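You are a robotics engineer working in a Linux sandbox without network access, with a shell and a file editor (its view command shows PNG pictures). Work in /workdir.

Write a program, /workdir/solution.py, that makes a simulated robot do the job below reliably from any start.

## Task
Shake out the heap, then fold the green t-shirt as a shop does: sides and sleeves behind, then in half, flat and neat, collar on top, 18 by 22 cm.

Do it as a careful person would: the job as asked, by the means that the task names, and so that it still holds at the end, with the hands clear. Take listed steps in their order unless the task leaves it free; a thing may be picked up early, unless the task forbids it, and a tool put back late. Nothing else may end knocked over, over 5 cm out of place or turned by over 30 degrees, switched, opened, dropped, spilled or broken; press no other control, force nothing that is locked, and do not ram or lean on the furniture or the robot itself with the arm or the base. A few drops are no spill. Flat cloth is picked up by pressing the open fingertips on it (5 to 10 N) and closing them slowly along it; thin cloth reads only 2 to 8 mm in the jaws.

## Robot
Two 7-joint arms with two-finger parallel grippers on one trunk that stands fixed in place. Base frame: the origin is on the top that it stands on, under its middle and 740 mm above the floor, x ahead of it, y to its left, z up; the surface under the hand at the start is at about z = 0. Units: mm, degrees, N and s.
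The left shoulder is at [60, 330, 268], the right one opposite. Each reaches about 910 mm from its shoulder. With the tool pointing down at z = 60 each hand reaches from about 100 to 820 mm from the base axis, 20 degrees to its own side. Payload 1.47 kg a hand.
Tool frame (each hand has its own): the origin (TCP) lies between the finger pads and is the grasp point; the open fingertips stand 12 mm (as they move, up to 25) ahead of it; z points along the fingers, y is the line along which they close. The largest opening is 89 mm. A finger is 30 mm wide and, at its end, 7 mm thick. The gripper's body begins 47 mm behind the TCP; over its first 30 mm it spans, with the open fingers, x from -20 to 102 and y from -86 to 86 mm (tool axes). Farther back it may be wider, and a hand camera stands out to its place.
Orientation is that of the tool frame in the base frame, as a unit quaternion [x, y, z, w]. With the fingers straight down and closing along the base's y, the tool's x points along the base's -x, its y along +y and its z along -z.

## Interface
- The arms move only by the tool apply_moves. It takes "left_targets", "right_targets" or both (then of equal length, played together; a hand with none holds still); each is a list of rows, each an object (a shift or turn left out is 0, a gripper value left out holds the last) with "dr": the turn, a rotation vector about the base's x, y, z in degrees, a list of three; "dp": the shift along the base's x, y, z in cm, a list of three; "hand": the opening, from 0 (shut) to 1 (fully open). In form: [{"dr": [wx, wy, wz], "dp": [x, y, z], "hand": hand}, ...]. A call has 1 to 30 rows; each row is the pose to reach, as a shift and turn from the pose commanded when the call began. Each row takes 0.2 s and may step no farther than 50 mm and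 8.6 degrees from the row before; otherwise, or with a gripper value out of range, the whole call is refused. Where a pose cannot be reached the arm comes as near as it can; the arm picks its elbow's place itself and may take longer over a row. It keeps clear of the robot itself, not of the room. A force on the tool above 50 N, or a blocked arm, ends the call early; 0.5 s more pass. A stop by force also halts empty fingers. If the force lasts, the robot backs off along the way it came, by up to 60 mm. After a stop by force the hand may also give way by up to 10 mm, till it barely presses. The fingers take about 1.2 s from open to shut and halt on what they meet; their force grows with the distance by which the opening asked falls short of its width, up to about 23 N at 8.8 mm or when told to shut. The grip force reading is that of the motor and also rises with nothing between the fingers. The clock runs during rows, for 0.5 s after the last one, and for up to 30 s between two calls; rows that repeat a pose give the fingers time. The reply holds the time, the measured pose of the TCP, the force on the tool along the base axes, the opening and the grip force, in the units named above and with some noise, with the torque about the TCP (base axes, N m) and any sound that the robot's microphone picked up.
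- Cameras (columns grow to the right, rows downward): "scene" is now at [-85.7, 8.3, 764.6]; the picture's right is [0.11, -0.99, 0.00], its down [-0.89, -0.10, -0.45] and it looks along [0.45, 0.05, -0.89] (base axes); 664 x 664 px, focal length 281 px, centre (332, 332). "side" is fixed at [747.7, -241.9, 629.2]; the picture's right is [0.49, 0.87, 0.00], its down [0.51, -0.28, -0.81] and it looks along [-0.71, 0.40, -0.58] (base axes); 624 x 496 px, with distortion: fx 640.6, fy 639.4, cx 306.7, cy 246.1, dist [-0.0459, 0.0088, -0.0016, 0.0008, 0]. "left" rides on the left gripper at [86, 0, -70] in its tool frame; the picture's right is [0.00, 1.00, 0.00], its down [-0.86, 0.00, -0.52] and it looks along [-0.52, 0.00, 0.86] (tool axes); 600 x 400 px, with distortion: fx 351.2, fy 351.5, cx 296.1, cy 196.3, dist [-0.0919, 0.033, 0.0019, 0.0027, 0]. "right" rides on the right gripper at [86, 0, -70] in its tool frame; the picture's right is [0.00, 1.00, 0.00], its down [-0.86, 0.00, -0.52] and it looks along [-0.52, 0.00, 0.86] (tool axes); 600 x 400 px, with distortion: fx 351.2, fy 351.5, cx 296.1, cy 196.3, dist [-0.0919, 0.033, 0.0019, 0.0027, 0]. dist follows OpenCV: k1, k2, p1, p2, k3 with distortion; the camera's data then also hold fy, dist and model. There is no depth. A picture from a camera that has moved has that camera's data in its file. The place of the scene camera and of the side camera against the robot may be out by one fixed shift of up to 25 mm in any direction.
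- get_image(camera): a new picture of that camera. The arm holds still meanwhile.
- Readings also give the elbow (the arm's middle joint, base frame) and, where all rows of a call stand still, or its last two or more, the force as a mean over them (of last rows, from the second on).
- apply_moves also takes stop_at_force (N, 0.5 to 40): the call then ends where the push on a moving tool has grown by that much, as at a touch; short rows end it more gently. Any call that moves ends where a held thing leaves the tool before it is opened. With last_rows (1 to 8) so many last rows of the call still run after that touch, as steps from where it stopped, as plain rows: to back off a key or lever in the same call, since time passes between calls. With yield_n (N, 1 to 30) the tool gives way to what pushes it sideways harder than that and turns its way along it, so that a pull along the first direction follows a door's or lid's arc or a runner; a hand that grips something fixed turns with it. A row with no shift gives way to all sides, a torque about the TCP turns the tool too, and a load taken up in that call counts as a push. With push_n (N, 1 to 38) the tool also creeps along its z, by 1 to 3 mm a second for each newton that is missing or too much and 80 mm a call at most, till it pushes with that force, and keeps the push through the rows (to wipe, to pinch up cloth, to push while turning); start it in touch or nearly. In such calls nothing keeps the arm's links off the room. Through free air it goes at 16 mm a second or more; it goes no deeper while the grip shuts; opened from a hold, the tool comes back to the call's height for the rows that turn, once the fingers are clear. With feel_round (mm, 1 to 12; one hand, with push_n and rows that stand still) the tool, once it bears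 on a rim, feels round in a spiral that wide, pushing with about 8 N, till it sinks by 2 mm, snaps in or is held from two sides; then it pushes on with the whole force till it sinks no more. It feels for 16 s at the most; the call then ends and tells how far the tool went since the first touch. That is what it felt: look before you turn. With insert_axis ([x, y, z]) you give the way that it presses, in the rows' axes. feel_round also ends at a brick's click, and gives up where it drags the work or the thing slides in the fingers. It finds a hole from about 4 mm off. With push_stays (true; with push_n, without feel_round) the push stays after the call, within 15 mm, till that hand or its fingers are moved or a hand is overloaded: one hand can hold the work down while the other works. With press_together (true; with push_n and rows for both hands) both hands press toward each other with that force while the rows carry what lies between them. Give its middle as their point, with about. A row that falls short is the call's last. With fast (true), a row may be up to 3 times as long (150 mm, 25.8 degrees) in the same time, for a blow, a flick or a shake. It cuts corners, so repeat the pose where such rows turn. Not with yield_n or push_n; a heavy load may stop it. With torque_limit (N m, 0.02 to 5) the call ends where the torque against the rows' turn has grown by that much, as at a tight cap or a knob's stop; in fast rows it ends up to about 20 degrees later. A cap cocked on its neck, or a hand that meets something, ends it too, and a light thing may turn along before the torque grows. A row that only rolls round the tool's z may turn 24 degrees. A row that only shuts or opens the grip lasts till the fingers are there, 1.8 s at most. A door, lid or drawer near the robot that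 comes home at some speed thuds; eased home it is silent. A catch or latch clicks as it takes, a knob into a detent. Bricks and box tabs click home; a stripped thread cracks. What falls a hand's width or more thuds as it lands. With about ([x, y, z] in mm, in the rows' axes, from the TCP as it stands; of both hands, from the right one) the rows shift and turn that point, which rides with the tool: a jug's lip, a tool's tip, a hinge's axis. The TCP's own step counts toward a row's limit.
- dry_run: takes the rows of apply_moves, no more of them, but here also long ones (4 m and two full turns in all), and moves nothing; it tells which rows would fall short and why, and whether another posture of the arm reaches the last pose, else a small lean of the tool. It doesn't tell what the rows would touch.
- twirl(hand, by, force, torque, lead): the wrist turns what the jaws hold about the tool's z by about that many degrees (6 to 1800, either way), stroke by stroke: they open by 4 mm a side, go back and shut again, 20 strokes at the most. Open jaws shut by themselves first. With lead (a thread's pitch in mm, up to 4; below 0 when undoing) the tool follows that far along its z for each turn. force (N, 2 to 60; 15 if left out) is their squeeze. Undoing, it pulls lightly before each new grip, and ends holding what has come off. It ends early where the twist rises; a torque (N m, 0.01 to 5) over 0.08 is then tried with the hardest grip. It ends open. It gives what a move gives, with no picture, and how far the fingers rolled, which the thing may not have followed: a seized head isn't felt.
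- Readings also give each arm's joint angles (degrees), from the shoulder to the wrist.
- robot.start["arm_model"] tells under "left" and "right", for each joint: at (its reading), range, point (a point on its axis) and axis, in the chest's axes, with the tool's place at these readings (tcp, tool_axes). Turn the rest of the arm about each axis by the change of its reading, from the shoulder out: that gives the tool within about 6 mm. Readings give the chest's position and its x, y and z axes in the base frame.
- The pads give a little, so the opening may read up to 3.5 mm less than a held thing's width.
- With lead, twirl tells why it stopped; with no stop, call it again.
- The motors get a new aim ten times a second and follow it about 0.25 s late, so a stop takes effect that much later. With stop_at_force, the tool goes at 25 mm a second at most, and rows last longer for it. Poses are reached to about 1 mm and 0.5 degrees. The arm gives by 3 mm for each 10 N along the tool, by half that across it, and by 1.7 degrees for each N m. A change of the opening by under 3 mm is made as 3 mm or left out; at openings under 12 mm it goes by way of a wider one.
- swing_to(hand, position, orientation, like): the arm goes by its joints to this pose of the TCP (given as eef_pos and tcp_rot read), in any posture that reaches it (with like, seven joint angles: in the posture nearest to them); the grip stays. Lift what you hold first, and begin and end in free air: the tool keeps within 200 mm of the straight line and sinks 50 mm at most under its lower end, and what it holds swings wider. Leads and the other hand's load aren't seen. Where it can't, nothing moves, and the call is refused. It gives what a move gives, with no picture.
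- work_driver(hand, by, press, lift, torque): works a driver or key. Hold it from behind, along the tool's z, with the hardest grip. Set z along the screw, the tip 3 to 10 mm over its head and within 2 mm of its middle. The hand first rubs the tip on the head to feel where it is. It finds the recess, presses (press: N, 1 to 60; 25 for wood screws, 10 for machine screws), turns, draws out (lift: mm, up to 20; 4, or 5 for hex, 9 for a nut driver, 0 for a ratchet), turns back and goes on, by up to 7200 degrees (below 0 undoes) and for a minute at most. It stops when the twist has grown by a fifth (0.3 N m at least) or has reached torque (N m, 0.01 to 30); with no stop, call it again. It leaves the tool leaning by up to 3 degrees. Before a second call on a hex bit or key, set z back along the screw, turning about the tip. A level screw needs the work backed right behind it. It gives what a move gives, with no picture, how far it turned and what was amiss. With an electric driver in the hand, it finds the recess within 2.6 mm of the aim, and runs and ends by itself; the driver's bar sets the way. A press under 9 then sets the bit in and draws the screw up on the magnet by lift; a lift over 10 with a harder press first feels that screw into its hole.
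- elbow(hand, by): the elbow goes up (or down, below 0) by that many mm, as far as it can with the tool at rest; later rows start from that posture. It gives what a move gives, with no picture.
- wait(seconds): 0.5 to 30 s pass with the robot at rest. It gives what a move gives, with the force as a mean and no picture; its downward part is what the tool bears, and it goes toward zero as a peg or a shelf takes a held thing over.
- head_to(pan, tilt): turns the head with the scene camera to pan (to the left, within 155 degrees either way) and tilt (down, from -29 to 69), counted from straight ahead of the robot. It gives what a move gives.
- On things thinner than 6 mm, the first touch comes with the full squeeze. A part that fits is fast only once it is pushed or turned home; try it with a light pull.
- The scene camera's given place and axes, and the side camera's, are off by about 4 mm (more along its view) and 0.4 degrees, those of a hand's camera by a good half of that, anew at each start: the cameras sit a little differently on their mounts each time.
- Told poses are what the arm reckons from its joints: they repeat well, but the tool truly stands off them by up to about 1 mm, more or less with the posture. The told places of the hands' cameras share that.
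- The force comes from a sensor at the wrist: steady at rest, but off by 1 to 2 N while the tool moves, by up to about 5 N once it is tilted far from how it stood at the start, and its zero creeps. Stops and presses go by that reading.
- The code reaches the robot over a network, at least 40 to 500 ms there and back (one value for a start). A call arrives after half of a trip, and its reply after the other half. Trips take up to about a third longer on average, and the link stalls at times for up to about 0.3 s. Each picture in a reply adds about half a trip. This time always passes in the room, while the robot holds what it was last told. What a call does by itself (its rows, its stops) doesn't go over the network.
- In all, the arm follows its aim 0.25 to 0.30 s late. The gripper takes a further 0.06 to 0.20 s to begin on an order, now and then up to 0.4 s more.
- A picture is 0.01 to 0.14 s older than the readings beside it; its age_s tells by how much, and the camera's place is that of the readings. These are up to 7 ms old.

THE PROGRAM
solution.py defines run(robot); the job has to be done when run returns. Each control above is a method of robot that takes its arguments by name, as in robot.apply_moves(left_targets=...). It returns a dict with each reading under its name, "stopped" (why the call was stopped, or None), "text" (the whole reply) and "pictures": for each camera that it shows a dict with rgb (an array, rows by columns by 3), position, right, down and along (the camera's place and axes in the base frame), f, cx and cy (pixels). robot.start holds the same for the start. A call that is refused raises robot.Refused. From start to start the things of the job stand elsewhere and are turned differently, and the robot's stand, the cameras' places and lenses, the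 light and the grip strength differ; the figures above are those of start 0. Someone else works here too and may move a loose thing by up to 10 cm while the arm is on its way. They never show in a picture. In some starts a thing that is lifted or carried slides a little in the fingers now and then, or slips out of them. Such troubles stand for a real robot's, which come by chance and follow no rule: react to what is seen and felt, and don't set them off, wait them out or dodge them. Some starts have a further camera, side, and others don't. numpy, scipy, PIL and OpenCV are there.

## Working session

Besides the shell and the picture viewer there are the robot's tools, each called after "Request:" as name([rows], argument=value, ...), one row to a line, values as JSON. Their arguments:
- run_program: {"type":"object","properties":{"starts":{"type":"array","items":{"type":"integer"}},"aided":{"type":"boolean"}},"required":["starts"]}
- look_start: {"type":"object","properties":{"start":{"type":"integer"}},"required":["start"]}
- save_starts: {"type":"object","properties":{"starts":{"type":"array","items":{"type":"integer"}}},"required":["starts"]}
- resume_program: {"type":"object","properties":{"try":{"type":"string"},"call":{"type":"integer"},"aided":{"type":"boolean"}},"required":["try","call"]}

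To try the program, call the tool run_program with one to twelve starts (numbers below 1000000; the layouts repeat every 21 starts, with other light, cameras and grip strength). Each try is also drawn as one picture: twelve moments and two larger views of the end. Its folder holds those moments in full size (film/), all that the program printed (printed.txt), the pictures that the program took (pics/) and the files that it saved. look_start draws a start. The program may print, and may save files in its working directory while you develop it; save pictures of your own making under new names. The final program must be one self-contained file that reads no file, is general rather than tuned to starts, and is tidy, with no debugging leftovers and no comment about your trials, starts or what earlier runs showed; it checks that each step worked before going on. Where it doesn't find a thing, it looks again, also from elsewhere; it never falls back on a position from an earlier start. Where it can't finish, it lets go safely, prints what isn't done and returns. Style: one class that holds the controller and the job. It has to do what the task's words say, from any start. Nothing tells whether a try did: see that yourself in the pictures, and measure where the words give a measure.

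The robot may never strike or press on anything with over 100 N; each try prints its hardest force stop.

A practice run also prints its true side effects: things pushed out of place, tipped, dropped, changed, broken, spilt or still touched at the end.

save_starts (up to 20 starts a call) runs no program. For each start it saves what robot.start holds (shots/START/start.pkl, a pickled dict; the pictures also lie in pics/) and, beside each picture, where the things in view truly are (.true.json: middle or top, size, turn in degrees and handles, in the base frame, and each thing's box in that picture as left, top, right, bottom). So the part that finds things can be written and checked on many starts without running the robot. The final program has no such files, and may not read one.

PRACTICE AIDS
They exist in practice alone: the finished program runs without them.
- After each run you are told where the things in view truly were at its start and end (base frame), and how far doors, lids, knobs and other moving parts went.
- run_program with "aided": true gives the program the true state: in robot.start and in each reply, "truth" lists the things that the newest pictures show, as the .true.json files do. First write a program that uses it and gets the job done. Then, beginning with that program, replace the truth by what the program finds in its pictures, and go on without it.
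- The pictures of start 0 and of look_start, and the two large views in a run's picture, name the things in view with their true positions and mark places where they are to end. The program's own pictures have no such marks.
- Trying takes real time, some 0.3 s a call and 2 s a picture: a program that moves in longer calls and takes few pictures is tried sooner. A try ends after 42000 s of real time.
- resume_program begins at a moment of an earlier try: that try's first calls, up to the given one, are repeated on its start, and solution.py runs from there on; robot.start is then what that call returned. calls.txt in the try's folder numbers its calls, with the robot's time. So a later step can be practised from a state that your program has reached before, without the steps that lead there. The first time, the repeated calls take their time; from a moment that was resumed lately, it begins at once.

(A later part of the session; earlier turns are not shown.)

```bash
cd /workdir; ls; wc -l main.py dev.py; cat main.py
```

```text
__pycache__
close.py
core.py
dev.py
exp2.py
exp3.py
exp_base.py
fakebot.py
kin.py
lg.py
main.py
main_008.py
mc1.txt
mc2.txt
opt.py
pics
pin.py
runs
shots
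show.py
solution.py
stages.py
stages2.py
start0
t_cal.py
t_col.py
t_dbg.py
t_e.py
t_fake.py
t_fake2.py
t_fold.py
t_lay.py
t_leaf.py
t_lean.py
t_mc.py
t_out.py
t_plan.py
t_plan2.py
t_pol.py
t_pr.py
t_room.py
t_vis.py
unf.py
util.py
v
  793 main.py
   53 dev.py
  846 total
"""Shakes out a heaped t-shirt, lays it on its front and folds it as a shop does.

A hand's pose is [x, y, z, yaw, lean_x, lean_y, gap]: the place of the shut fingertips (mm), the way the hand
camera stands out (degrees from the base's x; the fingers close across it), how far the wrist leans toward x and y
(degrees) and the opening (mm). A step maps hands to poses. The shirt's own axes are across (from its middle line)
and up (from its hem).
"""
import cv2
import numpy as np
from scipy import ndimage, optimize
from scipy.spatial.transform import Rotation

HANDS = ("left", "right")
SIDE = {"left": 1.0, "right": -1.0}
OTHER = {"left": "right", "right": "left"}
TIP = 24.5
FULL_GAP = 89.0
SPARE = 6.0
CELL = 2.0
WIDTH, LENGTH = 180.0, 220.0
HALF_OUTLINE = np.array([(0, 0), (158, 0), (160, 250), (197, 243), (243, 332), (140, 386), (55, 424), (0, 415)], float)
HALF_BODY = HALF_OUTLINE[1, 0]
SHIRT_LENGTH = HALF_OUTLINE[:, 1].max()
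MAST = np.array([(0, 0, 40, 58), (20, 0, 90, 45), (-80, 0, 780, 60)]
                + [(-15 - 65 * f, 0, 100 + 680 * f, 25) for f in np.linspace(0, 1, 16)], float)


class Trouble(Exception):
    """A step did not work."""


def unit(v):
    return np.asarray(v, float) / max(np.linalg.norm(v), 1e-9)


def heading(v):
    return np.degrees(np.arctan2(v[1], v[0]))


def toward(degrees):
    return np.array([np.cos(np.radians(degrees)), np.sin(np.radians(degrees))])


def pose(xy, z, yaw=0.0, lean=(0.0, 0.0), gap=0.0):
    return np.array([xy[0], xy[1], z, yaw, lean[0], lean[1], gap], float)


def changed(old, **parts):
    new = old.copy()
    for name, value in parts.items():
        new[{"x": 0, "y": 1, "xy": slice(0, 2), "z": 2, "yaw": 3, "lean": slice(4, 6), "gap": 6}[name]] = value
    return new


def tool_frame(p):
    turn = Rotation.from_rotvec([-p[5], p[4], 0.0], degrees=True) * Rotation.from_euler("zx", [-p[3], 180.0], degrees=True)
    return p[:3] - TIP * turn.as_matrix()[:, 2], turn


def disc(radius):
    return cv2.getStructuringElement(cv2.MORPH_ELLIPSE, (2 * radius + 1, 2 * radius + 1))


def trace(corners, spacing):
    """Evenly spaced points round a polygon."""
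    ring = np.vstack([corners, corners[:1]])
    way = np.r_[0.0, np.cumsum(np.linalg.norm(np.diff(ring, axis=0), axis=1))]
    at = np.arange(0.0, way[-1], spacing)
    return np.c_[np.interp(at, way, ring[:, 0]), np.interp(at, way, ring[:, 1])]


class ShirtFolder:
    def __init__(self, robot):
        self.robot = robot
        self.state = robot.start
        chest = np.array(self.state["chest position"], float)
        self.arm = {}
        for hand in HANDS:
            m = self.state["arm_model"][hand]
            self.arm[hand] = dict(at=np.array(m["at"]), range=np.array(m["range"]), points=np.array(m["point"]) + chest,
                                  axes=np.array([unit(a) for a in m["axis"]]), tcp=np.array(m["tcp"]) + chest,
                                  frame=np.array(m["tool_axes"]).T)
        self.aim = {hand: self.measured(hand) for hand in HANDS}
        self.X, self.Y = np.meshgrid(np.arange(-100.0, 620.0, CELL), np.arange(-480.0, 480.0, CELL), indexing="ij")
        self.table_end = None
        self.cloth = self.print = self.seen = None
        self.cast = {}
        self.tried = []

    # ------------------------------------------------------------ readings

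    def joints(self, hand):
        return np.array(self.state[hand + "_joint angles"], float)

    def force(self, hand):
        return np.array(self.state[hand + "_contact_force"], float)

    def holds(self, hand):
        return self.aim[hand][6] == 0.0 and self.state[hand + "_gripper_width"] > 0.8

    def measured(self, hand):
        tcp = np.array(self.state[hand + "_eef_pos"], float)
        turn = Rotation.from_quat(self.state[hand + "_tcp_rot"])
        along = turn.as_matrix()[:, 2]
        lean = -unit(along[:2]) * np.degrees(np.arctan2(np.linalg.norm(along[:2]), -along[2]))
        yaw = heading((Rotation.from_rotvec([lean[1], -lean[0], 0.0], degrees=True) * turn).as_matrix()[:, 0])
        rough = heading(tcp - self.arm[hand]["points"][0]) + SIDE[hand] * self.joints(hand)[6]
        yaw += 360.0 * np.round((rough - yaw) / 360.0)
        return np.r_[tcp + TIP * along, yaw, lean, self.state[hand + "_gripper_width"]]

    # ------------------------------------------------------------ arm model

    def forward(self, hand, q):
        """Tool place, tool axes, joint points and joint axes for each posture in q."""
        arm, n = self.arm[hand], len(q)
        turns = Rotation.from_rotvec((np.radians(q - arm["at"])[:, :, None] * arm["axes"]).reshape(-1, 3))
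        turns = turns.as_matrix().reshape(n, 7, 3, 3)
        R, t = np.tile(np.eye(3), (n, 1, 1)), np.zeros((n, 3))
        points, axes = np.empty((n, 7, 3)), np.empty((n, 7, 3))
        for k, (point, axis) in enumerate(zip(arm["points"], arm["axes"])):
            points[:, k], axes[:, k] = R @ point + t, R @ axis
            R = R @ turns[:, k]
            t = points[:, k] - R @ point
        return R @ arm["tcp"] + t, R @ arm["frame"], points, axes

    def solve(self, hand, q, goal, swivel=None):
        """Least joint motion from each posture in q to the goal, and the miss; swivel also moves the elbow."""
        place, turn = tool_frame(goal)
        limits = self.arm[hand]["range"]
        for k in range(9):
            tcp, R, points, axes = self.forward(hand, q)
            miss = np.c_[(place - tcp) / 1000.0, Rotation.from_matrix(turn.as_matrix() @ R.transpose(0, 2, 1)).as_rotvec()]
            if k == 8 or (k and np.abs(miss).max() < 1e-3):
                return q, np.linalg.norm(miss, axis=1) * 1000.0
            Jt = np.concatenate([np.cross(axes, tcp[:, None] - points) / 1000.0, axes], axis=2)
            J = Jt.transpose(0, 2, 1)
            step = np.degrees((Jt @ np.linalg.solve(J @ Jt + 1e-5 * np.eye(6), miss[:, :, None]))[:, :, 0])
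            step *= np.minimum(1.0, 15.0 / (np.abs(step).max(axis=1, keepdims=True) + 1e-9))
            if k == 0 and swivel is not None:
                free = np.linalg.svd(J)[2][:, -1]
                moved = (np.cross(axes[:, :3], points[:, 3:4] - points[:, :3]) * free[:, :3, None]).sum(axis=1)
                outward = np.cross(points[:, 4] - points[:, 1], points[:, 3] - points[:, 1])
                step += free * (np.sign((moved * outward).sum(axis=1)) * swivel)[:, None]
            q = np.clip(q + step, limits[:, 0], limits[:, 1])

    def room(self, hand, q):
        """How far the elbow keeps inside its own space over the table, and the joints inside their ranges."""
        _, _, points, axes = self.forward(hand, q)
        elbow, axis = points[:, 3], axes[:, 3]
        bulk = 105.0 * np.abs(axis) + 48.0 * np.sqrt(np.maximum(1.0 - axis ** 2, 0.0))
        aside, limits = SIDE[hand] * elbow[:, 1], self.arm[hand]["range"]
        return np.minimum.reduce([465.0 - aside - bulk[:, 1], elbow[:, 0] - bulk[:, 0] + 185.0, 0.25 * (aside - 140.0),
                                  80.0 * (0.55 - np.abs(axis[:, 2])), 5.0 * np.minimum(q - limits[:, 0], limits[:, 1] - q).min(axis=1)])

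    def body(self, hand, q):
        """Balls (x, y, z, radius) that cover the arm in each posture; the first six are its column."""
        tcp, R, p, a = self.forward(hand, q)
        x, y, z = R.transpose(2, 0, 1)
        forearm = a[:, 4] * np.sign((a[:, 4] * (p[:, 4] - p[:, 3])).sum(axis=1))[:, None]
        links = [(p[:, 1] * [1, 1, 0], p[:, 1], 58), (p[:, 1], p[:, 3], 52), (p[:, 3] - 55 * a[:, 3], p[:, 3] + 55 * a[:, 3], 50),
                 (p[:, 4] - 340 * forearm, p[:, 4], 46), (p[:, 4], tcp - 247 * z, 48), (tcp - 247 * z, tcp - 85 * z, 42),
                 (tcp - 70 * z, tcp - 70 * z + 82 * x, 25), (tcp - 45 * z - 48 * y, tcp - 45 * z + 48 * y, 22),
                 (tcp - 45 * z, tcp + 5 * z, 22)]
        return np.stack([np.c_[start + (end - start) * f, np.full(len(q), radius)]
                         for start, end, radius in links for f in np.linspace(0, 1, 6)], axis=1)

    @staticmethod
    def clearance(first, second):
        a, b = first[..., :3], second[..., :3]
        square = (a * a).sum(axis=-1)[..., :, None] + (b * b).sum(axis=-1)[..., None, :] - 2.0 * a @ b.swapaxes(-1, -2)
        return (np.sqrt(np.maximum(square, 0.0)) - first[..., :, None, 3] - second[..., None, :, 3]).min(axis=(-1, -2))

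    def follow(self, hand, q, poses):
        """Leads each posture in q through the poses; gives its balls and its margin at every one."""
        track, misses = [q], [np.zeros(len(q))]
        for last, goal in zip(poses[:-1], poses[1:]):
            q, miss = (q, misses[-1]) if (last == goal)[:6].all() else self.solve(hand, q, goal)
            track.append(q)
            misses.append(miss)
        q = np.vstack(track)
        balls = self.body(hand, q)
        moving = balls[:, 6:]
        margin = np.minimum.reduce([
            40.0 - 3.0 * np.concatenate(misses), self.room(hand, q) + 15.0, self.clearance(moving, MAST) - 3.0,
            self.clearance(balls[:, 30:], balls[0, :6]) - 3.0,
            (np.minimum(625.0 - moving[..., 0], 485.0 - np.abs(moving[..., 1])) - moving[..., 3]).min(axis=1)])
        return balls.reshape(len(track), -1, *balls.shape[1:]), margin.reshape(len(track), -1)

    def rows(self, steps, speed, turn):
        """For each hand its poses from now on, at most speed mm and turn degrees apart."""
        rows = {hand: [self.aim[hand]] for hand in HANDS}
        for step in steps:
            change = {hand: p - rows[hand][-1] for hand, p in step.items()}
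            n = max(int(np.ceil(max((np.linalg.norm(d[:3]) + 0.45 * np.linalg.norm(d[4:6])) / speed,
                                    np.linalg.norm(d[3:6]) / turn, 1e-6))) for d in change.values())
            for hand, poses in rows.items():
                poses += [step[hand] - change[hand] * (n - k) / n if hand in step else poses[-1] for k in range(1, n + 1)]
        return rows

    def shortfall(self, steps):
        """By how much the steps would take an arm too near the other, the mast or the bounds of its space."""
        rows = self.rows(steps, 35.0, 15.0)
        (left, left_margin), (right, right_margin) = (self.follow(hand, self.joints(hand)[None], rows[hand]) for hand in HANDS)
        margins = np.hstack([left_margin, right_margin, self.clearance(left, right) - 8.0])
        return (np.minimum(0.0, margins[0] - 3.0) - margins.min(axis=0)).max()

    # ------------------------------------------------------------ motion

    def call(self, name, **arguments):
        try:
            self.state = getattr(self.robot, name)(**arguments)
        except self.robot.Refused as refusal:
            raise Trouble("a move was refused: %s" % refusal)
        return self.state

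    def swing(self, hand, goal, q):
        place, turn = tool_frame(goal)
        stopped = self.call("swing_to", hand=hand, position=place.tolist(), orientation=turn.as_quat().tolist(), like=q.tolist())["stopped"]
        self.aim[hand] = np.r_[(self.measured(hand) if stopped else goal)[:6], self.aim[hand][6]]
        if stopped:
            raise Trouble(stopped)

    def prepare(self, steps):
        """Swivels the elbows first if the coming steps would leave them too little room."""
        rows = self.rows(steps, 35.0, 15.0)
        now = {hand: self.follow(hand, self.joints(hand)[None], rows[hand]) for hand in HANDS}
        for hand in sorted(HANDS, key=lambda h: now[h][1].min()):
            other = now[OTHER[hand]][0]
            if min(now[hand][1].min(), self.clearance(now[hand][0], other).min() - 2.0) >= 16.0:
                continue
            chain, fits = [np.tile(self.joints(hand), (2, 1))], [np.ones(2, bool)]
            for _ in range(12):
                pair, miss = self.solve(hand, chain[-1], self.aim[hand], swivel=np.array([7.0, -7.0]))
                chain.append(pair)
                fits.append(fits[-1] & (miss < 3.0))
            options = np.vstack(chain)
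            balls, margin = self.follow(hand, options, rows[hand])
            margin = np.minimum(margin, self.clearance(balls, other) - 8.0)
            fits = np.concatenate(fits) & (np.minimum.accumulate(margin[0].reshape(-1, 2)).ravel() >= min(margin[0, 0] - 3.0, 0.0))
            margin = np.where(fits, margin.min(axis=0), -np.inf)
            best = np.argmax(np.minimum(margin, 40.0) - 0.08 * np.abs(options - options[0]).max(axis=1))
            if margin[best] > max(margin[0] + 5.0, -40.0):
                stride = 8 if self.aim[hand][2] < 80.0 or self.holds(hand) else 14
                for q in options[best:1:-stride][::-1]:
                    self.swing(hand, self.aim[hand], q)
                now[hand] = self.follow(hand, self.joints(hand)[None], rows[hand])

    def move(self, steps, speed=45.0, rest=0, **options):
        """Plays the steps at speed mm a row, with rest still rows at the end."""
        if self.shortfall(steps) > 0.0:
            self.prepare(steps)
            if self.shortfall(steps) > 0.0:
                raise Trouble("the arms have too little room for a move")
        fast = speed > 49.0
        rows = self.rows(steps, speed, 18.0 if fast else 8.0)
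        rows = {hand: poses[1:] + poses[-1:] * rest for hand, poses in rows.items() if any(hand in step for step in steps)}
        if fast:
            options["fast"] = True
        while len(next(iter(rows.values()))):
            count = min([30] + [k for hand in rows for k, p in enumerate(rows[hand]) if np.abs(p - self.aim[hand])[3:6].sum() > 170.0])
            for hand in rows:
                place0, turn0 = tool_frame(self.aim[hand])
                frames = [(tool_frame(p), p[6]) for p in rows[hand][:count]]
                options[hand + "_targets"] = [{"dp": ((place - place0) / 10.0).tolist(), "hand": float(np.clip(gap / FULL_GAP, 0, 1)),
                                               "dr": (turn * turn0.inv()).as_rotvec(degrees=True).tolist()} for (place, turn), gap in frames]
            stopped = self.call("apply_moves", **options)["stopped"]
            for hand in rows:
                self.aim[hand], rows[hand] = rows[hand][:count][-1].copy(), rows[hand][count:]
            if stopped:
                for hand in HANDS:
                    self.aim[hand][:6] = self.measured(hand)[:6]
                if "stop_at_force" in options and "left the tool" not in stopped:
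                    return
                raise Trouble(stopped)

    def eased(self, hand, p):
        """The pose, leaning away from the arm's own column as far as the elbow needs."""
< truncated lines 327-583 >
...rdinates(distance, cells, order=1, mode="nearest") * ndimage.map_coordinates(sure, cells, order=0)

        fit = np.r_[origin, angle]
        for scale in (25.0, 5.0):
            fit = optimize.least_squares(misses, fit, loss="cauchy", f_scale=scale, diff_step=None, x_scale=(1.0, 1.0, 0.3), max_nfev=25).x
        return fit[:2], axes(fit[2]), np.abs(misses(fit))

    # ------------------------------------------------------------ shaking out

    def shake(self, hands, drop):
        up = {hand: self.aim[hand] for hand in hands}
        down = {hand: changed(p, z=p[2] - drop) for hand, p in up.items()}
        self.move([down, down, up, up] * 2, speed=140.0, rest=3)
        self.confirm(hands)

    def pair(self, middle, z, span, turn=0.0, leans=((0, 0), (0, 0)), yaws=(-90.0, 90.0)):
        """A step with the hands span apart round a middle, their line turned from the base's y."""
        return {hand: pose(middle + SIDE[hand] * span / 2.0 * toward(90.0 + turn), z, yaw + turn, lean)
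                for hand, lean, yaw in zip(HANDS, leans, yaws)}

    def pick_up(self):
        """Takes the heap by a tab that sticks out toward the cameras; gives the hand that holds it."""
        choices = []
        for tip, into, share in self.tips():
            doubt = 0.3 * max(into[0], 0.0) + sum(np.linalg.norm(tip - place) < 45.0 for place in self.tried)
            xy = tip + (6.0 + 20.0 * max(into[0], 0.0)) * into
            for hand in HANDS:
                reach = np.linalg.norm(xy - self.arm[hand]["points"][0, :2])
                if np.linalg.norm(xy) > 135.0 and 250.0 < reach < 700.0 and xy[0] < self.table_end - 20.0:
                    choices.append((share + doubt + reach / 5000.0, hand, tip, xy, into))
        if not choices:
            raise Trouble("no edge of the shirt is in reach")
        _, hand, tip, xy, into = min(choices, key=lambda choice: choice[0])
        self.tried.append(tip)
        self.step_aside(OTHER[hand])
        self.pinch({hand: self.grip_pose(hand, xy, into, 32.0)}, hover=85.0)
        self.tried.clear()
        return hand

    def step_aside(self, hand):
        self.travel([{hand: pose((450.0, 310.0 * SIDE[hand]), 330.0)}])

    def trail_from_one(self, hand):
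        """Shakes the shirt from one hand and trails it over the table, its lowest corner last."""
        s, p = SIDE[hand], self.aim[hand]
        top = pose((330.0, -70.0 * s), 590.0, 0.0, (-5.0, 35.0 * s))
        self.travel([{hand: changed(p, z=150.0, x=np.clip(p[0], 280.0, 380.0), y=0.5 * p[1], gap=0.0)}, {hand: top}], speed=80.0)
        self.shake([hand], 130.0)
        touch = pose((320.0, -170.0 * s), 480.0, 0.0, (-10.0, 35.0 * s))
        self.travel([{hand: touch}, {hand: pose((320.0, 230.0 * s), 80.0)}], speed=48.0)
        self.confirm([hand])

    def stretch(self):
        """Lifts the shirt with both hands, draws it taut and shakes it; gives the span."""
        span = np.clip(np.linalg.norm(self.aim["left"][:2] - self.aim["right"][:2]), 230.0, 420.0)
        yaws = [np.clip(self.aim[hand][3], *sorted((0.0, -60.0 * SIDE[hand]))) for hand in HANDS]
        lifted = {hand: changed(self.aim[hand], z=max(self.aim[hand][2], 70.0)) for hand in HANDS}
        self.travel([lifted, self.pair((400.0, 0.0), 490.0, max(0.85 * span, 230.0), yaws=yaws)], speed=80.0)
        self.confirm(HANDS)
        self.move([self.pair((400.0, 0.0), 490.0, 480.0, yaws=yaws)], speed=10.0, stop_at_force=2.5)
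        span = self.aim["left"][1] - self.aim["right"][1] - 16.0
        self.move([self.pair((400.0, 0.0), 490.0, span, yaws=yaws)])
        self.shake(HANDS, 110.0)
        return span

    def trail_from_both(self, depth):
        """Trails the hanging shirt away from the robot, so that its lowest part lies flat near the robot."""
        end = min(self.table_end - 40.0, 450.0)
        way = [(205.0, depth + 20.0), (end, max(depth - (end - 205.0) + 45.0, 60.0)), (end, 30.0)]
        self.travel([{hand: changed(self.aim[hand], x=x, z=z) for hand in HANDS} for x, z in way[:1]], speed=60.0, rest=1)
        self.travel([{hand: changed(self.aim[hand], x=x, z=z, yaw=0.0, lean=(20.0, 12.0 * SIDE[hand])) for hand in HANDS} for x, z in way[1:]], speed=42.0)
        self.confirm(HANDS)

    def take_tail(self, hand, way):
        """Pinches the corner that lies farthest along the given way."""
        tips = [tip for tip in self.tips() if np.linalg.norm(tip[0] - self.aim[OTHER[hand]][:2]) > 170.0]
        if not tips:
            raise Trouble("no corner of the shirt lies free")
        tip, into, _ = max(tips, key=lambda tip: tip[0] @ way - 150.0 * tip[2])
        self.pinch({hand: self.grip_pose(hand, tip + 3.0 * into, into, 32.0)}, hover=50.0)

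    def open_up(self):
        """Goes hand over hand from corner to corner until the hem lies free."""
        older, kept = self.pick_up(), False
        self.trail_from_one(older)
        self.survey([OTHER[older]])
        self.take_tail(OTHER[older], np.array([0.0, -SIDE[older]]))
        for _ in range(12):
            span = self.stretch()
            places, depths, _ = self.hanging(HANDS)
            kept = not kept and span > 400.0 and SIDE[older] * places[np.argmax(depths)] < 0.0
            hand = OTHER[older] if kept else older
            self.trail_from_both(min(depths.max(), 430.0))
            self.release({hand: (10.0, 10.0 * SIDE[hand])})
            self.survey([hand])
            older = OTHER[hand]
            if self.find_hem():
                self.release({older: (10.0, 10.0 * SIDE[older])})
                self.survey()
                return
            self.take_tail(hand, np.array([-1.0, 0.0]))
        raise Trouble("the hem did not come free")

    def take_hem(self):
        """Pinches both hem corners and lifts the shirt by them; gives the span."""
        hem = self.find_hem()
        if not hem:
            raise Trouble("the hem does not lie free")
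        a, b, up = hem
        if (a - b) @ (-0.3, 1.0) < 0.0:
            a, b = b, a
        turn = (heading(a - b) + 90.0) % 360.0 - 180.0
        grips = {hand: self.grip_pose(hand, corner - 18.0 * SIDE[hand] * unit(a - b), up, self.HEMBITE, turn - 90.0 * SIDE[hand])
                 for hand, corner in zip(HANDS, (a, b))}
        span = 2.0 * HALF_BODY - 34.0
        middle = (a + b) / 2.0
        lift = [self.pair(middle + ((380.0, 0.0) - middle) * f, 60.0 + 430.0 * f, span, turn * (1.0 - f)) for f in np.linspace(0, 1, 5)]
        self.pinch(grips, dict.fromkeys(HANDS, up), self.route(lift, grips))
        self.travel(lift, speed=80.0)
        self.confirm(HANDS)
        self.move([self.pair((380.0, 0.0), 530.0, span)])
        self.shake(HANDS, 90.0)
        return span

    def lay_out(self, span):
        """Lays the shirt that hangs by its hem across the table, front down, the hem to the left."""
        self.travel([self.pair((380.0, 0.0), 470.0, span)], rest=1)
        turn = -90.0 if self.hanging(HANDS)[2] > 3500.0 else 90.0
        if turn < 0.0:
            half, full, end = np.array([((0, 12), (25, 22)), ((0, 39), (25, 24)), ((0, 8), (10, 0))], float)
        else:
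            half, full, end = np.array([((6, 0), (3, 0)), ((0, 28), (0, 0)), ((12, -10), (2, 0))], float)

        def step(middle, z, share, leans, lag):
            yaws = [-90.0 * SIDE[hand] - (lag * turn if SIDE[hand] * turn < 0.0 else 0.0) for hand in HANDS]
            return self.pair(middle, z, span, turn * share, leans, yaws)

        x, y = 325.0, 180.0
        swing = [step((380.0 + (x - 365.0) * f * f, (y - 445.0) * f), 470.0 - 25.0 * f, f,
                      2.0 * f * half if f <= 0.5 else half + (full - half) * (2.0 * f - 1.0), 0.15 * f * f) for f in np.linspace(0, 1, 7)[1:]]
        down = [step((x + 8.0, y - 400.0), 375.0, 1.0, 0.85 * full + 0.15 * end, 0.13), step((x, y - 25.0), 15.0, 1.0, end, 0.05),
                step((x, y), 7.0, 1.0, end, 0.05)]
        self.prepare(swing + down)
        self.move(swing, speed=48.0, rest=1)
        self.move(down, speed=40.0)
        self.confirm(HANDS)
        self.release({hand: (10.0, 45.0) for hand in HANDS}, 22.0)
        back = [self.pair((x + 50.0, 110.0), 130.0, 300.0, 0.8 * turn, ((12, 0), (12, 0))), self.pair((390.0, 20.0), 300.0, 320.0, 0.4 * turn)]
        self.travel(back)

    # ------------------------------------------------------------ folding

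    @staticmethod
    def outline(near=-np.inf):
        """Points on the shirt's outline beyond a line along it."""
        points = trace(np.vstack([HALF_OUTLINE, HALF_OUTLINE[-2:0:-1] * (-1.0, 1.0)]), 8.0)
        return points[points[:, 0] > near]

    def fold_side(self, side, origin, axes, line, middle_x):
        """Draws the shirt by one side until its middle lies at middle_x, then folds that side in at the line."""
        own = (self.cloth_points() - origin) @ axes.T
        hem = np.median([own[np.abs(own[:, 0] - side * across) < 3.0, 1].min() for across in (110.0, 125.0, 140.0)])
        upper = own[own[:, 1] > 0.55 * SHIRT_LENGTH]
        spots = {}
        for hand, up in zip(HANDS, (hem + 17.0, upper[side * upper[:, 0] > (side * upper[:, 0]).max() - 6.0, 1].mean())):
            spots[hand] = np.array([side * np.median([(side * own[np.abs(own[:, 1] - up - d) < 2.0, 0]).max() for d in (-8.0, 0.0, 8.0)]), up])
        inward = -side * axes[0]
        edges = dict.fromkeys(HANDS, inward)
        pull = max(side * (middle_x - (origin + 200.0 * axes[1])[0]), 0.0) + (self.BITE + SPARE) / 2.0
        x = (origin + spots["right"] @ axes)[0]
        beyond = x + SPARE + 9.0 - self.table_end if side > 0.0 else 42.0 + pull - self.BITE - x
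        if beyond > 0.0:
            spots["right"][0] -= side * beyond
            del edges["right"]
        grips = {hand: self.grip_pose(hand, origin + spot @ axes, inward, self.BITE, -90.0 * SIDE[hand]) for hand, spot in spots.items()}
        leans = {(-1.0, "left"): ((16, -18), (24, -8), (30, 0), (self.LEAN, 0)), (-1.0, "right"): ((38, -12), (38, 5), (32, 10), (self.LEAN, 0)),
                 (1.0, "left"): ((0, 0), (0, 0), (-8, -4), (-0.6 * self.LEAN, -8)), (1.0, "right"): ((-16, 0), (-12, 0), (-8, 4), (-0.6 * self.LEAN, 8))}
        steps = [{}, {}, {}, {}]
        for hand, spot in spots.items():
            flap = side * (spot[0] - line) - self.BITE
            way = ((flap, 10.0), (0.45 * flap, 8.0 + 0.85 * self.RISE * flap), (-0.4 * flap, 12.0 + self.RISE * flap),
                   (-flap - (8.0 if side < 0.0 else 16.0), self.ZREL[hand]))
            for step, (out, z), lean in zip(steps, way, leans[side, hand]):
                step[hand] = pose(origin + (line + side * (pull + out), spot[1]) @ axes, z, grips[hand][3], lean)
        self.pinch(grips, edges, steps)
        self.move(steps[:1], speed=25.0)
        self.note()
        self.move(steps[1:], speed=25.0)
        self.confirm(HANDS)
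        self.note()
        self.release({hand: self.SWEEP * inward for hand in HANDS}, self.OPEN)
        self.note()
        return origin + side * pull * axes[0]

    def strip(self):
        """The rectangle round the cloth: its middle, its axes (across, up) and its size."""
        points = self.cloth_points()
        middle, size, angle = cv2.minAreaRect(points.astype(np.float32))
        axes = np.array([toward((angle + 45.0) % 90.0 - 45.0), toward((angle + 45.0) % 90.0 - 135.0)])
        return np.array(middle), axes, np.ptp(points @ axes.T, axis=0)

    def fold_in_half(self):
        """Carries the collar end over onto the hem."""
        middle, axes, size = self.strip()
        own = (self.cloth_points() - middle) @ axes.T
        leans = {"left": ((8, 0), (16, -5), (14, 0), (4, 14)), "right": ((8, 0), (12, 0), (5, -3), (-10, -4))}
        grips, steps = {}, [{}, {}, {}]
        centre = np.mean(np.percentile(own[:, 0], (2, 98)))
        hem = np.median([own[np.abs(own[:, 0] - across) < 3.0, 1].min() for across in centre + np.arange(-70.0, 71.0, 20.0)])
        for hand in HANDS:
            across = centre + 67.0 * SIDE[hand]
            shoulder = np.median([own[np.abs(own[:, 0] - across - d) < 2.0, 1].max() for d in (-8.0, 0.0, 8.0)])
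            yaw = heading(axes[0]) + (0.0 if hand == "left" else 180.0)
            grips[hand] = changed(self.grip_pose(hand, middle + (across, shoulder) @ axes, -axes[1], self.HBITE, yaw), z=1.0, lean=leans[hand][0][0] * axes[0])
            start = shoulder - self.HBITE
            end = hem + own[:, 1].max() - start - 6.0
            for step, (share, z), lean in zip(steps, ((0.25, 10.0 + 170.0 * self.HRISE), (0.65, 15.0 + 180.0 * self.HRISE), (1.0, self.HZ)), leans[hand][1:]):
                step[hand] = pose(middle + (across, start + share * (end - start)) @ axes, z, yaw, lean)
        self.travel([{"right": pose((400.0, -170.0), 260.0, 90.0, gap=grips["right"][6])},
                     {"right": changed(grips["right"], x=grips["right"][0] + 35.0, y=-170.0, z=100.0)}])
        self.pinch(grips, dict.fromkeys(HANDS, -axes[1]), steps, high={"left": changed(grips["left"], x=grips["left"][0] + 70.0, y=-150.0, z=120.0, lean=(14, 0))})
        self.move(steps[:2], speed=30.0)
        self.note()
        self.move(steps[2:], speed=30.0)
        self.confirm(HANDS)
        self.note()
        self.release({hand: -self.HSWEEP * axes[1] for hand in HANDS}, self.OPEN)
        self.note()
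        self.travel([{"left": pose((440.0, 220.0), 130.0, 0.0, (0, 10), 46.0), "right": pose((260.0, 0.0), 130.0, 150.0, gap=46.0)}])

    def fold(self):
        self.survey()
        origin, axes, misfit = self.locate(self.outline(), (325.0, 195.0), 0.0)
        print("flat", origin.round(), axes[0].round(3), misfit.mean().round(1), misfit.max().round(), CELL ** 2 * self.print.sum())
        origin = self.fold_side(-1.0, origin, axes, -WIDTH / 2.0, np.clip(self.table_end - 260.0, 238.0, 260.0))
        self.survey()
        origin, axes, misfit = self.locate(self.outline(-WIDTH / 2.0 + 20.0), origin, heading(axes[0]))
        own = (self.cloth_points() - origin) @ axes.T
        edge = np.median([own[np.abs(own[:, 1] - up) < 5.0, 0].min() for up in np.arange(40.0, 380.0, 20.0)])
        print("one side", origin.round(), axes[0].round(3), misfit.mean().round(1), misfit.max().round(), "edge", round(edge))
        self.fold_side(1.0, origin, axes, edge + WIDTH - 2.0, min(self.table_end - 108.0, 320.0))
        self.survey()
        print("strip", *[np.round(v, 2) for v in self.strip()])
        self.fold_in_half()
        self.survey()
        print("folded", *[np.round(v, 2) for v in self.strip()], CELL ** 2 * self.print.sum())

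    def run(self):
        self.get_ready()
        for _ in range(self.ATTEMPTS):
            try:
                self.survey()
                if not self.find_hem():
                    self.open_up()
                self.lay_out(self.take_hem())
                self.fold()
                return
            except Trouble as trouble:
                print("Starting again:", trouble)
                self.put_down()
```

```bash
cd /workdir; cat dev.py; cat fakebot.py; cat t_mc.py; ls runs
```

```text
import os, time
class Dev(ShirtFolder):
    ATTEMPTS, LEAN, RISE, HRISE, BITE, HBITE, HEMBITE, SWEEP, HSWEEP, OPEN, HZ = 3, 20., .6, .8, 18., 22., 20., 45., 45., 22., 22.
    ZREL = {"left": 13., "right": 17.}
    truth = None
    def log(self, *a):
        with open("log.txt", "a") as f:
            print(*a, file=f)
    def call(self, name, **arguments):
        t = time.time(); s = super().call(name, **arguments)
        import sys
        who = [f for f in (sys._getframe(k).f_code.co_name for k in range(1, 5)) if f not in ("move", "travel", "swing", "call")][0]
        extra = [l for l in s["text"].split("\n") if not l.startswith(("left_", "right_", "time", "chest", "head", "stop")) and "allow a turn" not in l]
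        self.log("%-14s %s real %.0f t %.1f %s %s" % (who, name[:5], time.time() - t, s["time_s"], (s["stopped"] or "")[:110], extra or ""),
                 *["%s %s F%s w%.1f el%s" % (h[0], self.measured(h)[:6].round().astype(int).tolist(), s[h + "_contact_force"], s[h + "_gripper_width"],
                                             np.round(s[h + "_elbow"]).astype(int).tolist()) for h in HANDS])
        return s
    def picture(self, camera):
        reply = self.robot.get_image(camera=camera)
        t = (reply.get("truth") or [None])[0]
        if t:
            self.truth = t
            self.log("   truth", camera, np.array(t["own_corners"]).astype(int).tolist(), t["neck"], t["lies_open"], t["top_z"], np.array(t["corners"]).astype(int)[:, :2].tolist())
        return dict(reply["pictures"][camera], name=camera)
    def note(self):
        for c in HANDS: self.robot.get_image(camera=c)
        self.picture("side" if "side" in self.robot.start["pictures"] else "scene")
    def hanging(self, hands):
        out = super().hanging(hands); self.log("   hanging depth", out[1].max(), "at", out[0][np.argmax(out[1])], "print", out[2])
        if self.truth:
            C = np.array(self.truth["own_corners"], float)
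            self.log("   held", {h: set(np.flatnonzero(np.linalg.norm(C - self.aim[h][:3], axis=1) < 75).tolist()) for h in HANDS}, "low", int(np.argmin(C[:, 2])), "span", round(self.aim["left"][1] - self.aim["right"][1]))
        return out
    def find_hem(self):
        out = super().find_hem(); self.log("   hem", out); return out
    def edge_error(self, hand, *a):
        e = super().edge_error(hand, *a); self.log("   edge_error", hand, e); return e
    def pinch(self, grips, *a, **k):
        self.log("   pinch", {h: p.round().tolist() for h, p in grips.items()}); return super().pinch(grips, *a, **k)
    def put_down(self):
        import sys; self.log("   TROUBLE", sys.exc_info()[1]); super().put_down()

def run(robot):
    n = int(os.getcwd().split("start")[-1]); f = Dev(robot)
    f.BITE, f.HBITE, f.HEMBITE, f.SWEEP, f.HSWEEP, f.OPEN, f.LEAN = {
        106: (14, 16, 16, 45, 45, 20, 20), 107: (20, 22, 22, 45, 45, 22, 20), 109: (26, 28, 26, 45, 45, 22, 20),
        110: (20, 22, 22, 10, 10, 36, 20), 112: (14, 22, 16, 45, 45, 20, 5), 115: (20, 16, 22, 60, 45, 14, 30)}[n]
    try:
        f.run()
    finally:
        f.note(); print("table end", f.table_end)
"""Kinematic stand-in for the robot: checks row limits and plays min-norm IK."""
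import pickle,numpy as np
from scipy.spatial.transform import Rotation
import solution as S
class Fake:
    class Refused(Exception): pass
    def __init__(s,n):
        s.start=pickle.load(open(f'/workdir/shots/{n}/start.pkl','rb'))
        s.c=S.ShirtFolder(s); s.q={h:s.c.joints(h) for h in S.HANDS}; s.t=0; s.w={h:89. for h in S.HANDS}; s.calls=0; s.span=400
        s.cmd={h:(np.array(s.start[h+'_eef_pos']),Rotation.from_quat(s.start[h+'_tcp_rot'])) for h in S.HANDS}
        s.worst=dict(miss=0,room=99,arms=999)
    def reply(s,stopped=None):
        r=dict(s.start); r['time_s']=s.t; r['stopped']=stopped; r['text']='time'; r['truth']=None; s.calls+=1
        for h in S.HANDS:
            t,R,p,a=s.c.forward(h,s.q[h][None]); r[h+'_eef_pos']=t[0].tolist(); r[h+'_tcp_rot']=Rotation.from_matrix(R[0]).as_quat().tolist()
            r[h+'_joint angles']=s.q[h].tolist(); r[h+'_elbow']=p[0,3].tolist(); r[h+'_gripper_width']=max(s.w[h],4.); r[h+'_contact_force']=[0,0,0]
        return r
    def ik(s,h,q,tcp,turn):
        f=S.tool_frame; S.tool_frame=lambda p:(tcp,turn)
        try: q,m=s.c.solve(h,q[None],None)
        finally: S.tool_frame=f
        return q[0],m[0]
    def apply_moves(s,left_targets=None,right_targets=None,fast=False,stop_at_force=None,**k):
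        T={h:t for h,t in (('left',left_targets),('right',right_targets)) if t}; n=len(next(iter(T.values()))); assert 0<n<=30 and all(len(t)==n for t in T.values())
        base=dict(s.cmd); w=s.worst
        for i in range(n):
            for h,t in T.items():
                tcp=base[h][0]+10*np.array(t[i]['dp']); turn=Rotation.from_rotvec(t[i]['dr'],degrees=True)*base[h][1]
                d=np.linalg.norm(tcp-s.cmd[h][0]); a=np.degrees((turn*s.cmd[h][1].inv()).magnitude()); m=3 if fast else 1
                assert d<=50*m and a<=8.6*m, f'row {i} {h} {d} {a}'
                s.q[h],_=s.ik(h,s.q[h],(tcp+s.cmd[h][0])/2,Rotation.concatenate([turn,s.cmd[h][1]]).mean()); s.cmd[h]=(tcp,turn); s.q[h],miss=s.ik(h,s.q[h],tcp,turn); s.w[h]=t[i]['hand']*89
                w['miss']=max(w['miss'],miss); w['room']=min(w['room'],s.c.room(h,s.q[h][None])[0])
            w['arms']=min(w['arms'],s.c.clearance(*[s.c.body(h,s.q[h][None]) for h in S.HANDS])[0])
            s.t+=0.4 if stop_at_force else 0.2
            if stop_at_force and np.linalg.norm(s.cmd['left'][0]-s.cmd['right'][0])>s.span: s.t+=.7; return s.reply('force')
        s.t+=0.7
        return s.reply()
    def swing_to(s,hand,position,orientation,like):
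        s.cmd[hand]=(np.array(position),Rotation.from_quat(orientation)); s.q[hand],m=s.ik(hand,np.array(like),*s.cmd[hand]); s.t+=2; return s.reply()
import sys,traceback,collections,time
import numpy as np, cv2
import solution as S
from fakebot import Fake
WHOLE=np.vstack([S.HALF_OUTLINE,S.HALF_OUTLINE[-2:0:-1]*(-1,1)])
class T(S.ShirtFolder):
    ATTEMPTS,LEAN,RISE,HRISE,BITE,HBITE,HEMBITE,SWEEP,HSWEEP,OPEN,HZ,ZREL=1,20.,.6,.8,18.,22.,20.,45.,45.,22.,22.,{'left':13.,'right':17.}
    def edge_error(s,*a): return 0.
    def note(s): pass
    def poly(s,P):
        m=np.zeros(s.X.shape,np.uint8); c=((np.array(P)-(s.X[0,0],s.Y[0,0]))/S.CELL)[:,::-1]; cv2.fillPoly(m,[np.round(c).astype(np.int32)],1); s.cloth=m>0; s.seen=s.X<s.table_end; s.cloth&=s.seen; s.print=s.cloth&False
    def survey(s,hands=S.HANDS):
        s.withdraw(hands); s.robot.t+=.5*len(hands)
        if s.shape is not None: s.poly(s.shape)
    def pick_up(s):
        r=s.rng; c=np.array([r.uniform(230,s.table_end-130),r.uniform(-110,110)]); a=np.arange(14)*360/14+r.uniform(0,360)
        s.poly([c+(80 if k%2 else r.uniform(90,135))*S.toward(t) for k,t in enumerate(a)]); return super().pick_up()
    def trail_from_one(s,h):
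        super().trail_from_one(h); r=s.rng; g=S.SIDE[h]; tip=np.array([320+r.uniform(-50,50),g*(-150+r.uniform(-40,100))]); d=90*g+r.uniform(-50,50)
        s.shape=[tip,tip+90*S.toward(d-40),s.aim[h][:2],tip+90*S.toward(d+40)][::1]
    def hanging(s,hands):
        d=s.rng.uniform(380,480) if len(hands)==1 else s.rng.uniform(200,400); s.robot.t+=.5
        return np.ones(3)*s.rng.choice([-90,90]),np.array([0,d,0]),s.rng.choice([0,9000])
    def stretch(s):
        s.robot.span=s.rng.uniform(290,460); return super().stretch()
    def hand_to_move(s,span,*a):
        s.loops-=1
        if s.loops<0: return None
        return str(s.rng.choice(S.HANDS))
    def stretch_done(s): pass
    def trail_from_both(s,d):
        super().trail_from_both(d); r=s.rng; s.loops-=1
        if s.loops==0:
            c=np.array([205+r.uniform(-25,40),r.uniform(-40,40)]); t=r.uniform(-15,15); u=S.toward(t); v=S.toward(t+90)
            s.shape=[c+157*v,c+157*v+200*u,c-157*v+200*u,c-157*v]
        else:
            tip=np.array([205+r.uniform(-30,50),r.uniform(-130,130)]); d=r.uniform(-35,35)
            s.shape=[tip,tip+120*S.toward(d-45),s.aim['right'][:2]*.8+tip*.2,s.aim['left'][:2]*.8+tip*.2,tip+120*S.toward(d+45)]
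    def lay_out(s,span):
        super().lay_out(min(span,290)); r=s.rng; t=r.uniform(-3,3); s.A=np.array([S.toward(t),S.toward(t-90)]); s.O=np.array([325+r.uniform(-10,10),195+r.uniform(-10,10)]); s.shape=s.O+WHOLE@s.A
    def fold_side(s,side,origin,axes,line,mx):
        o=super().fold_side(side,origin,axes,line,mx); s.O=o
        W=WHOLE.copy(); W[:,0]=np.clip(W[:,0],-90,90 if side>0 else 999); s.shape=o+W@s.A; return o
    def fold_in_half(s):
        super().fold_in_half(); s.shape=s.O+np.array([(-90,0),(90,0),(90,215),(-90,215)])@s.A
    def put_down(s):
        tb=sys.exc_info()[2]; s.where=[f.name for f in traceback.extract_tb(tb)][1:-1]; s.why=str(sys.exc_info()[1]); s.at={h:p.round().astype(int).tolist() for h,p in s.aim.items()}
        super().put_down()
def trial(seed,verbose=False):
    rng=np.random.default_rng(seed); r=Fake(seed%21); f=T(r); f.rng=rng; f.table_end=float(rng.choice([435,455,500,505])); f.loops=int(rng.integers(1,4)); f.byhem=rng.random()<.6
    f.shape=[(250,-50),(350,-50),(350,50),(250,50)]; f.why=None
    import io,contextlib
    o=io.StringIO()
    try:
        with contextlib.redirect_stdout(o): f.run()
    except S.Trouble as e:
        print(seed,'UNCAUGHT',e,[x.name for x in traceback.extract_tb(sys.exc_info()[2])][2:-1])
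    print(seed,f.table_end,'t %.0f calls %d'%(r.t,r.calls),{k:round(float(v)) for k,v in r.worst.items()},*( (f.why,f.where,f.at) if f.why else ('ok',)))
    if verbose: print(o.getvalue())
if __name__=='__main__':
    for k in range(int(sys.argv[1]),int(sys.argv[2])): trial(k,len(sys.argv)>3)
002_start1
004_start0
005_start0
005_start1
005_start2
005_start21
005_start22
005_start23
005_start24
005_start3
006_start0
006_start1
006_start13
006_start14
006_start7
006_start8
007_start0
007_start12
007_start13
007_start15
007_start3
007_start8
008_start0
008_start12
008_start14
008_start15
008_start3
008_start9
009_start106
009_start107
009_start109
009_start110
009_start112
009_start115
```

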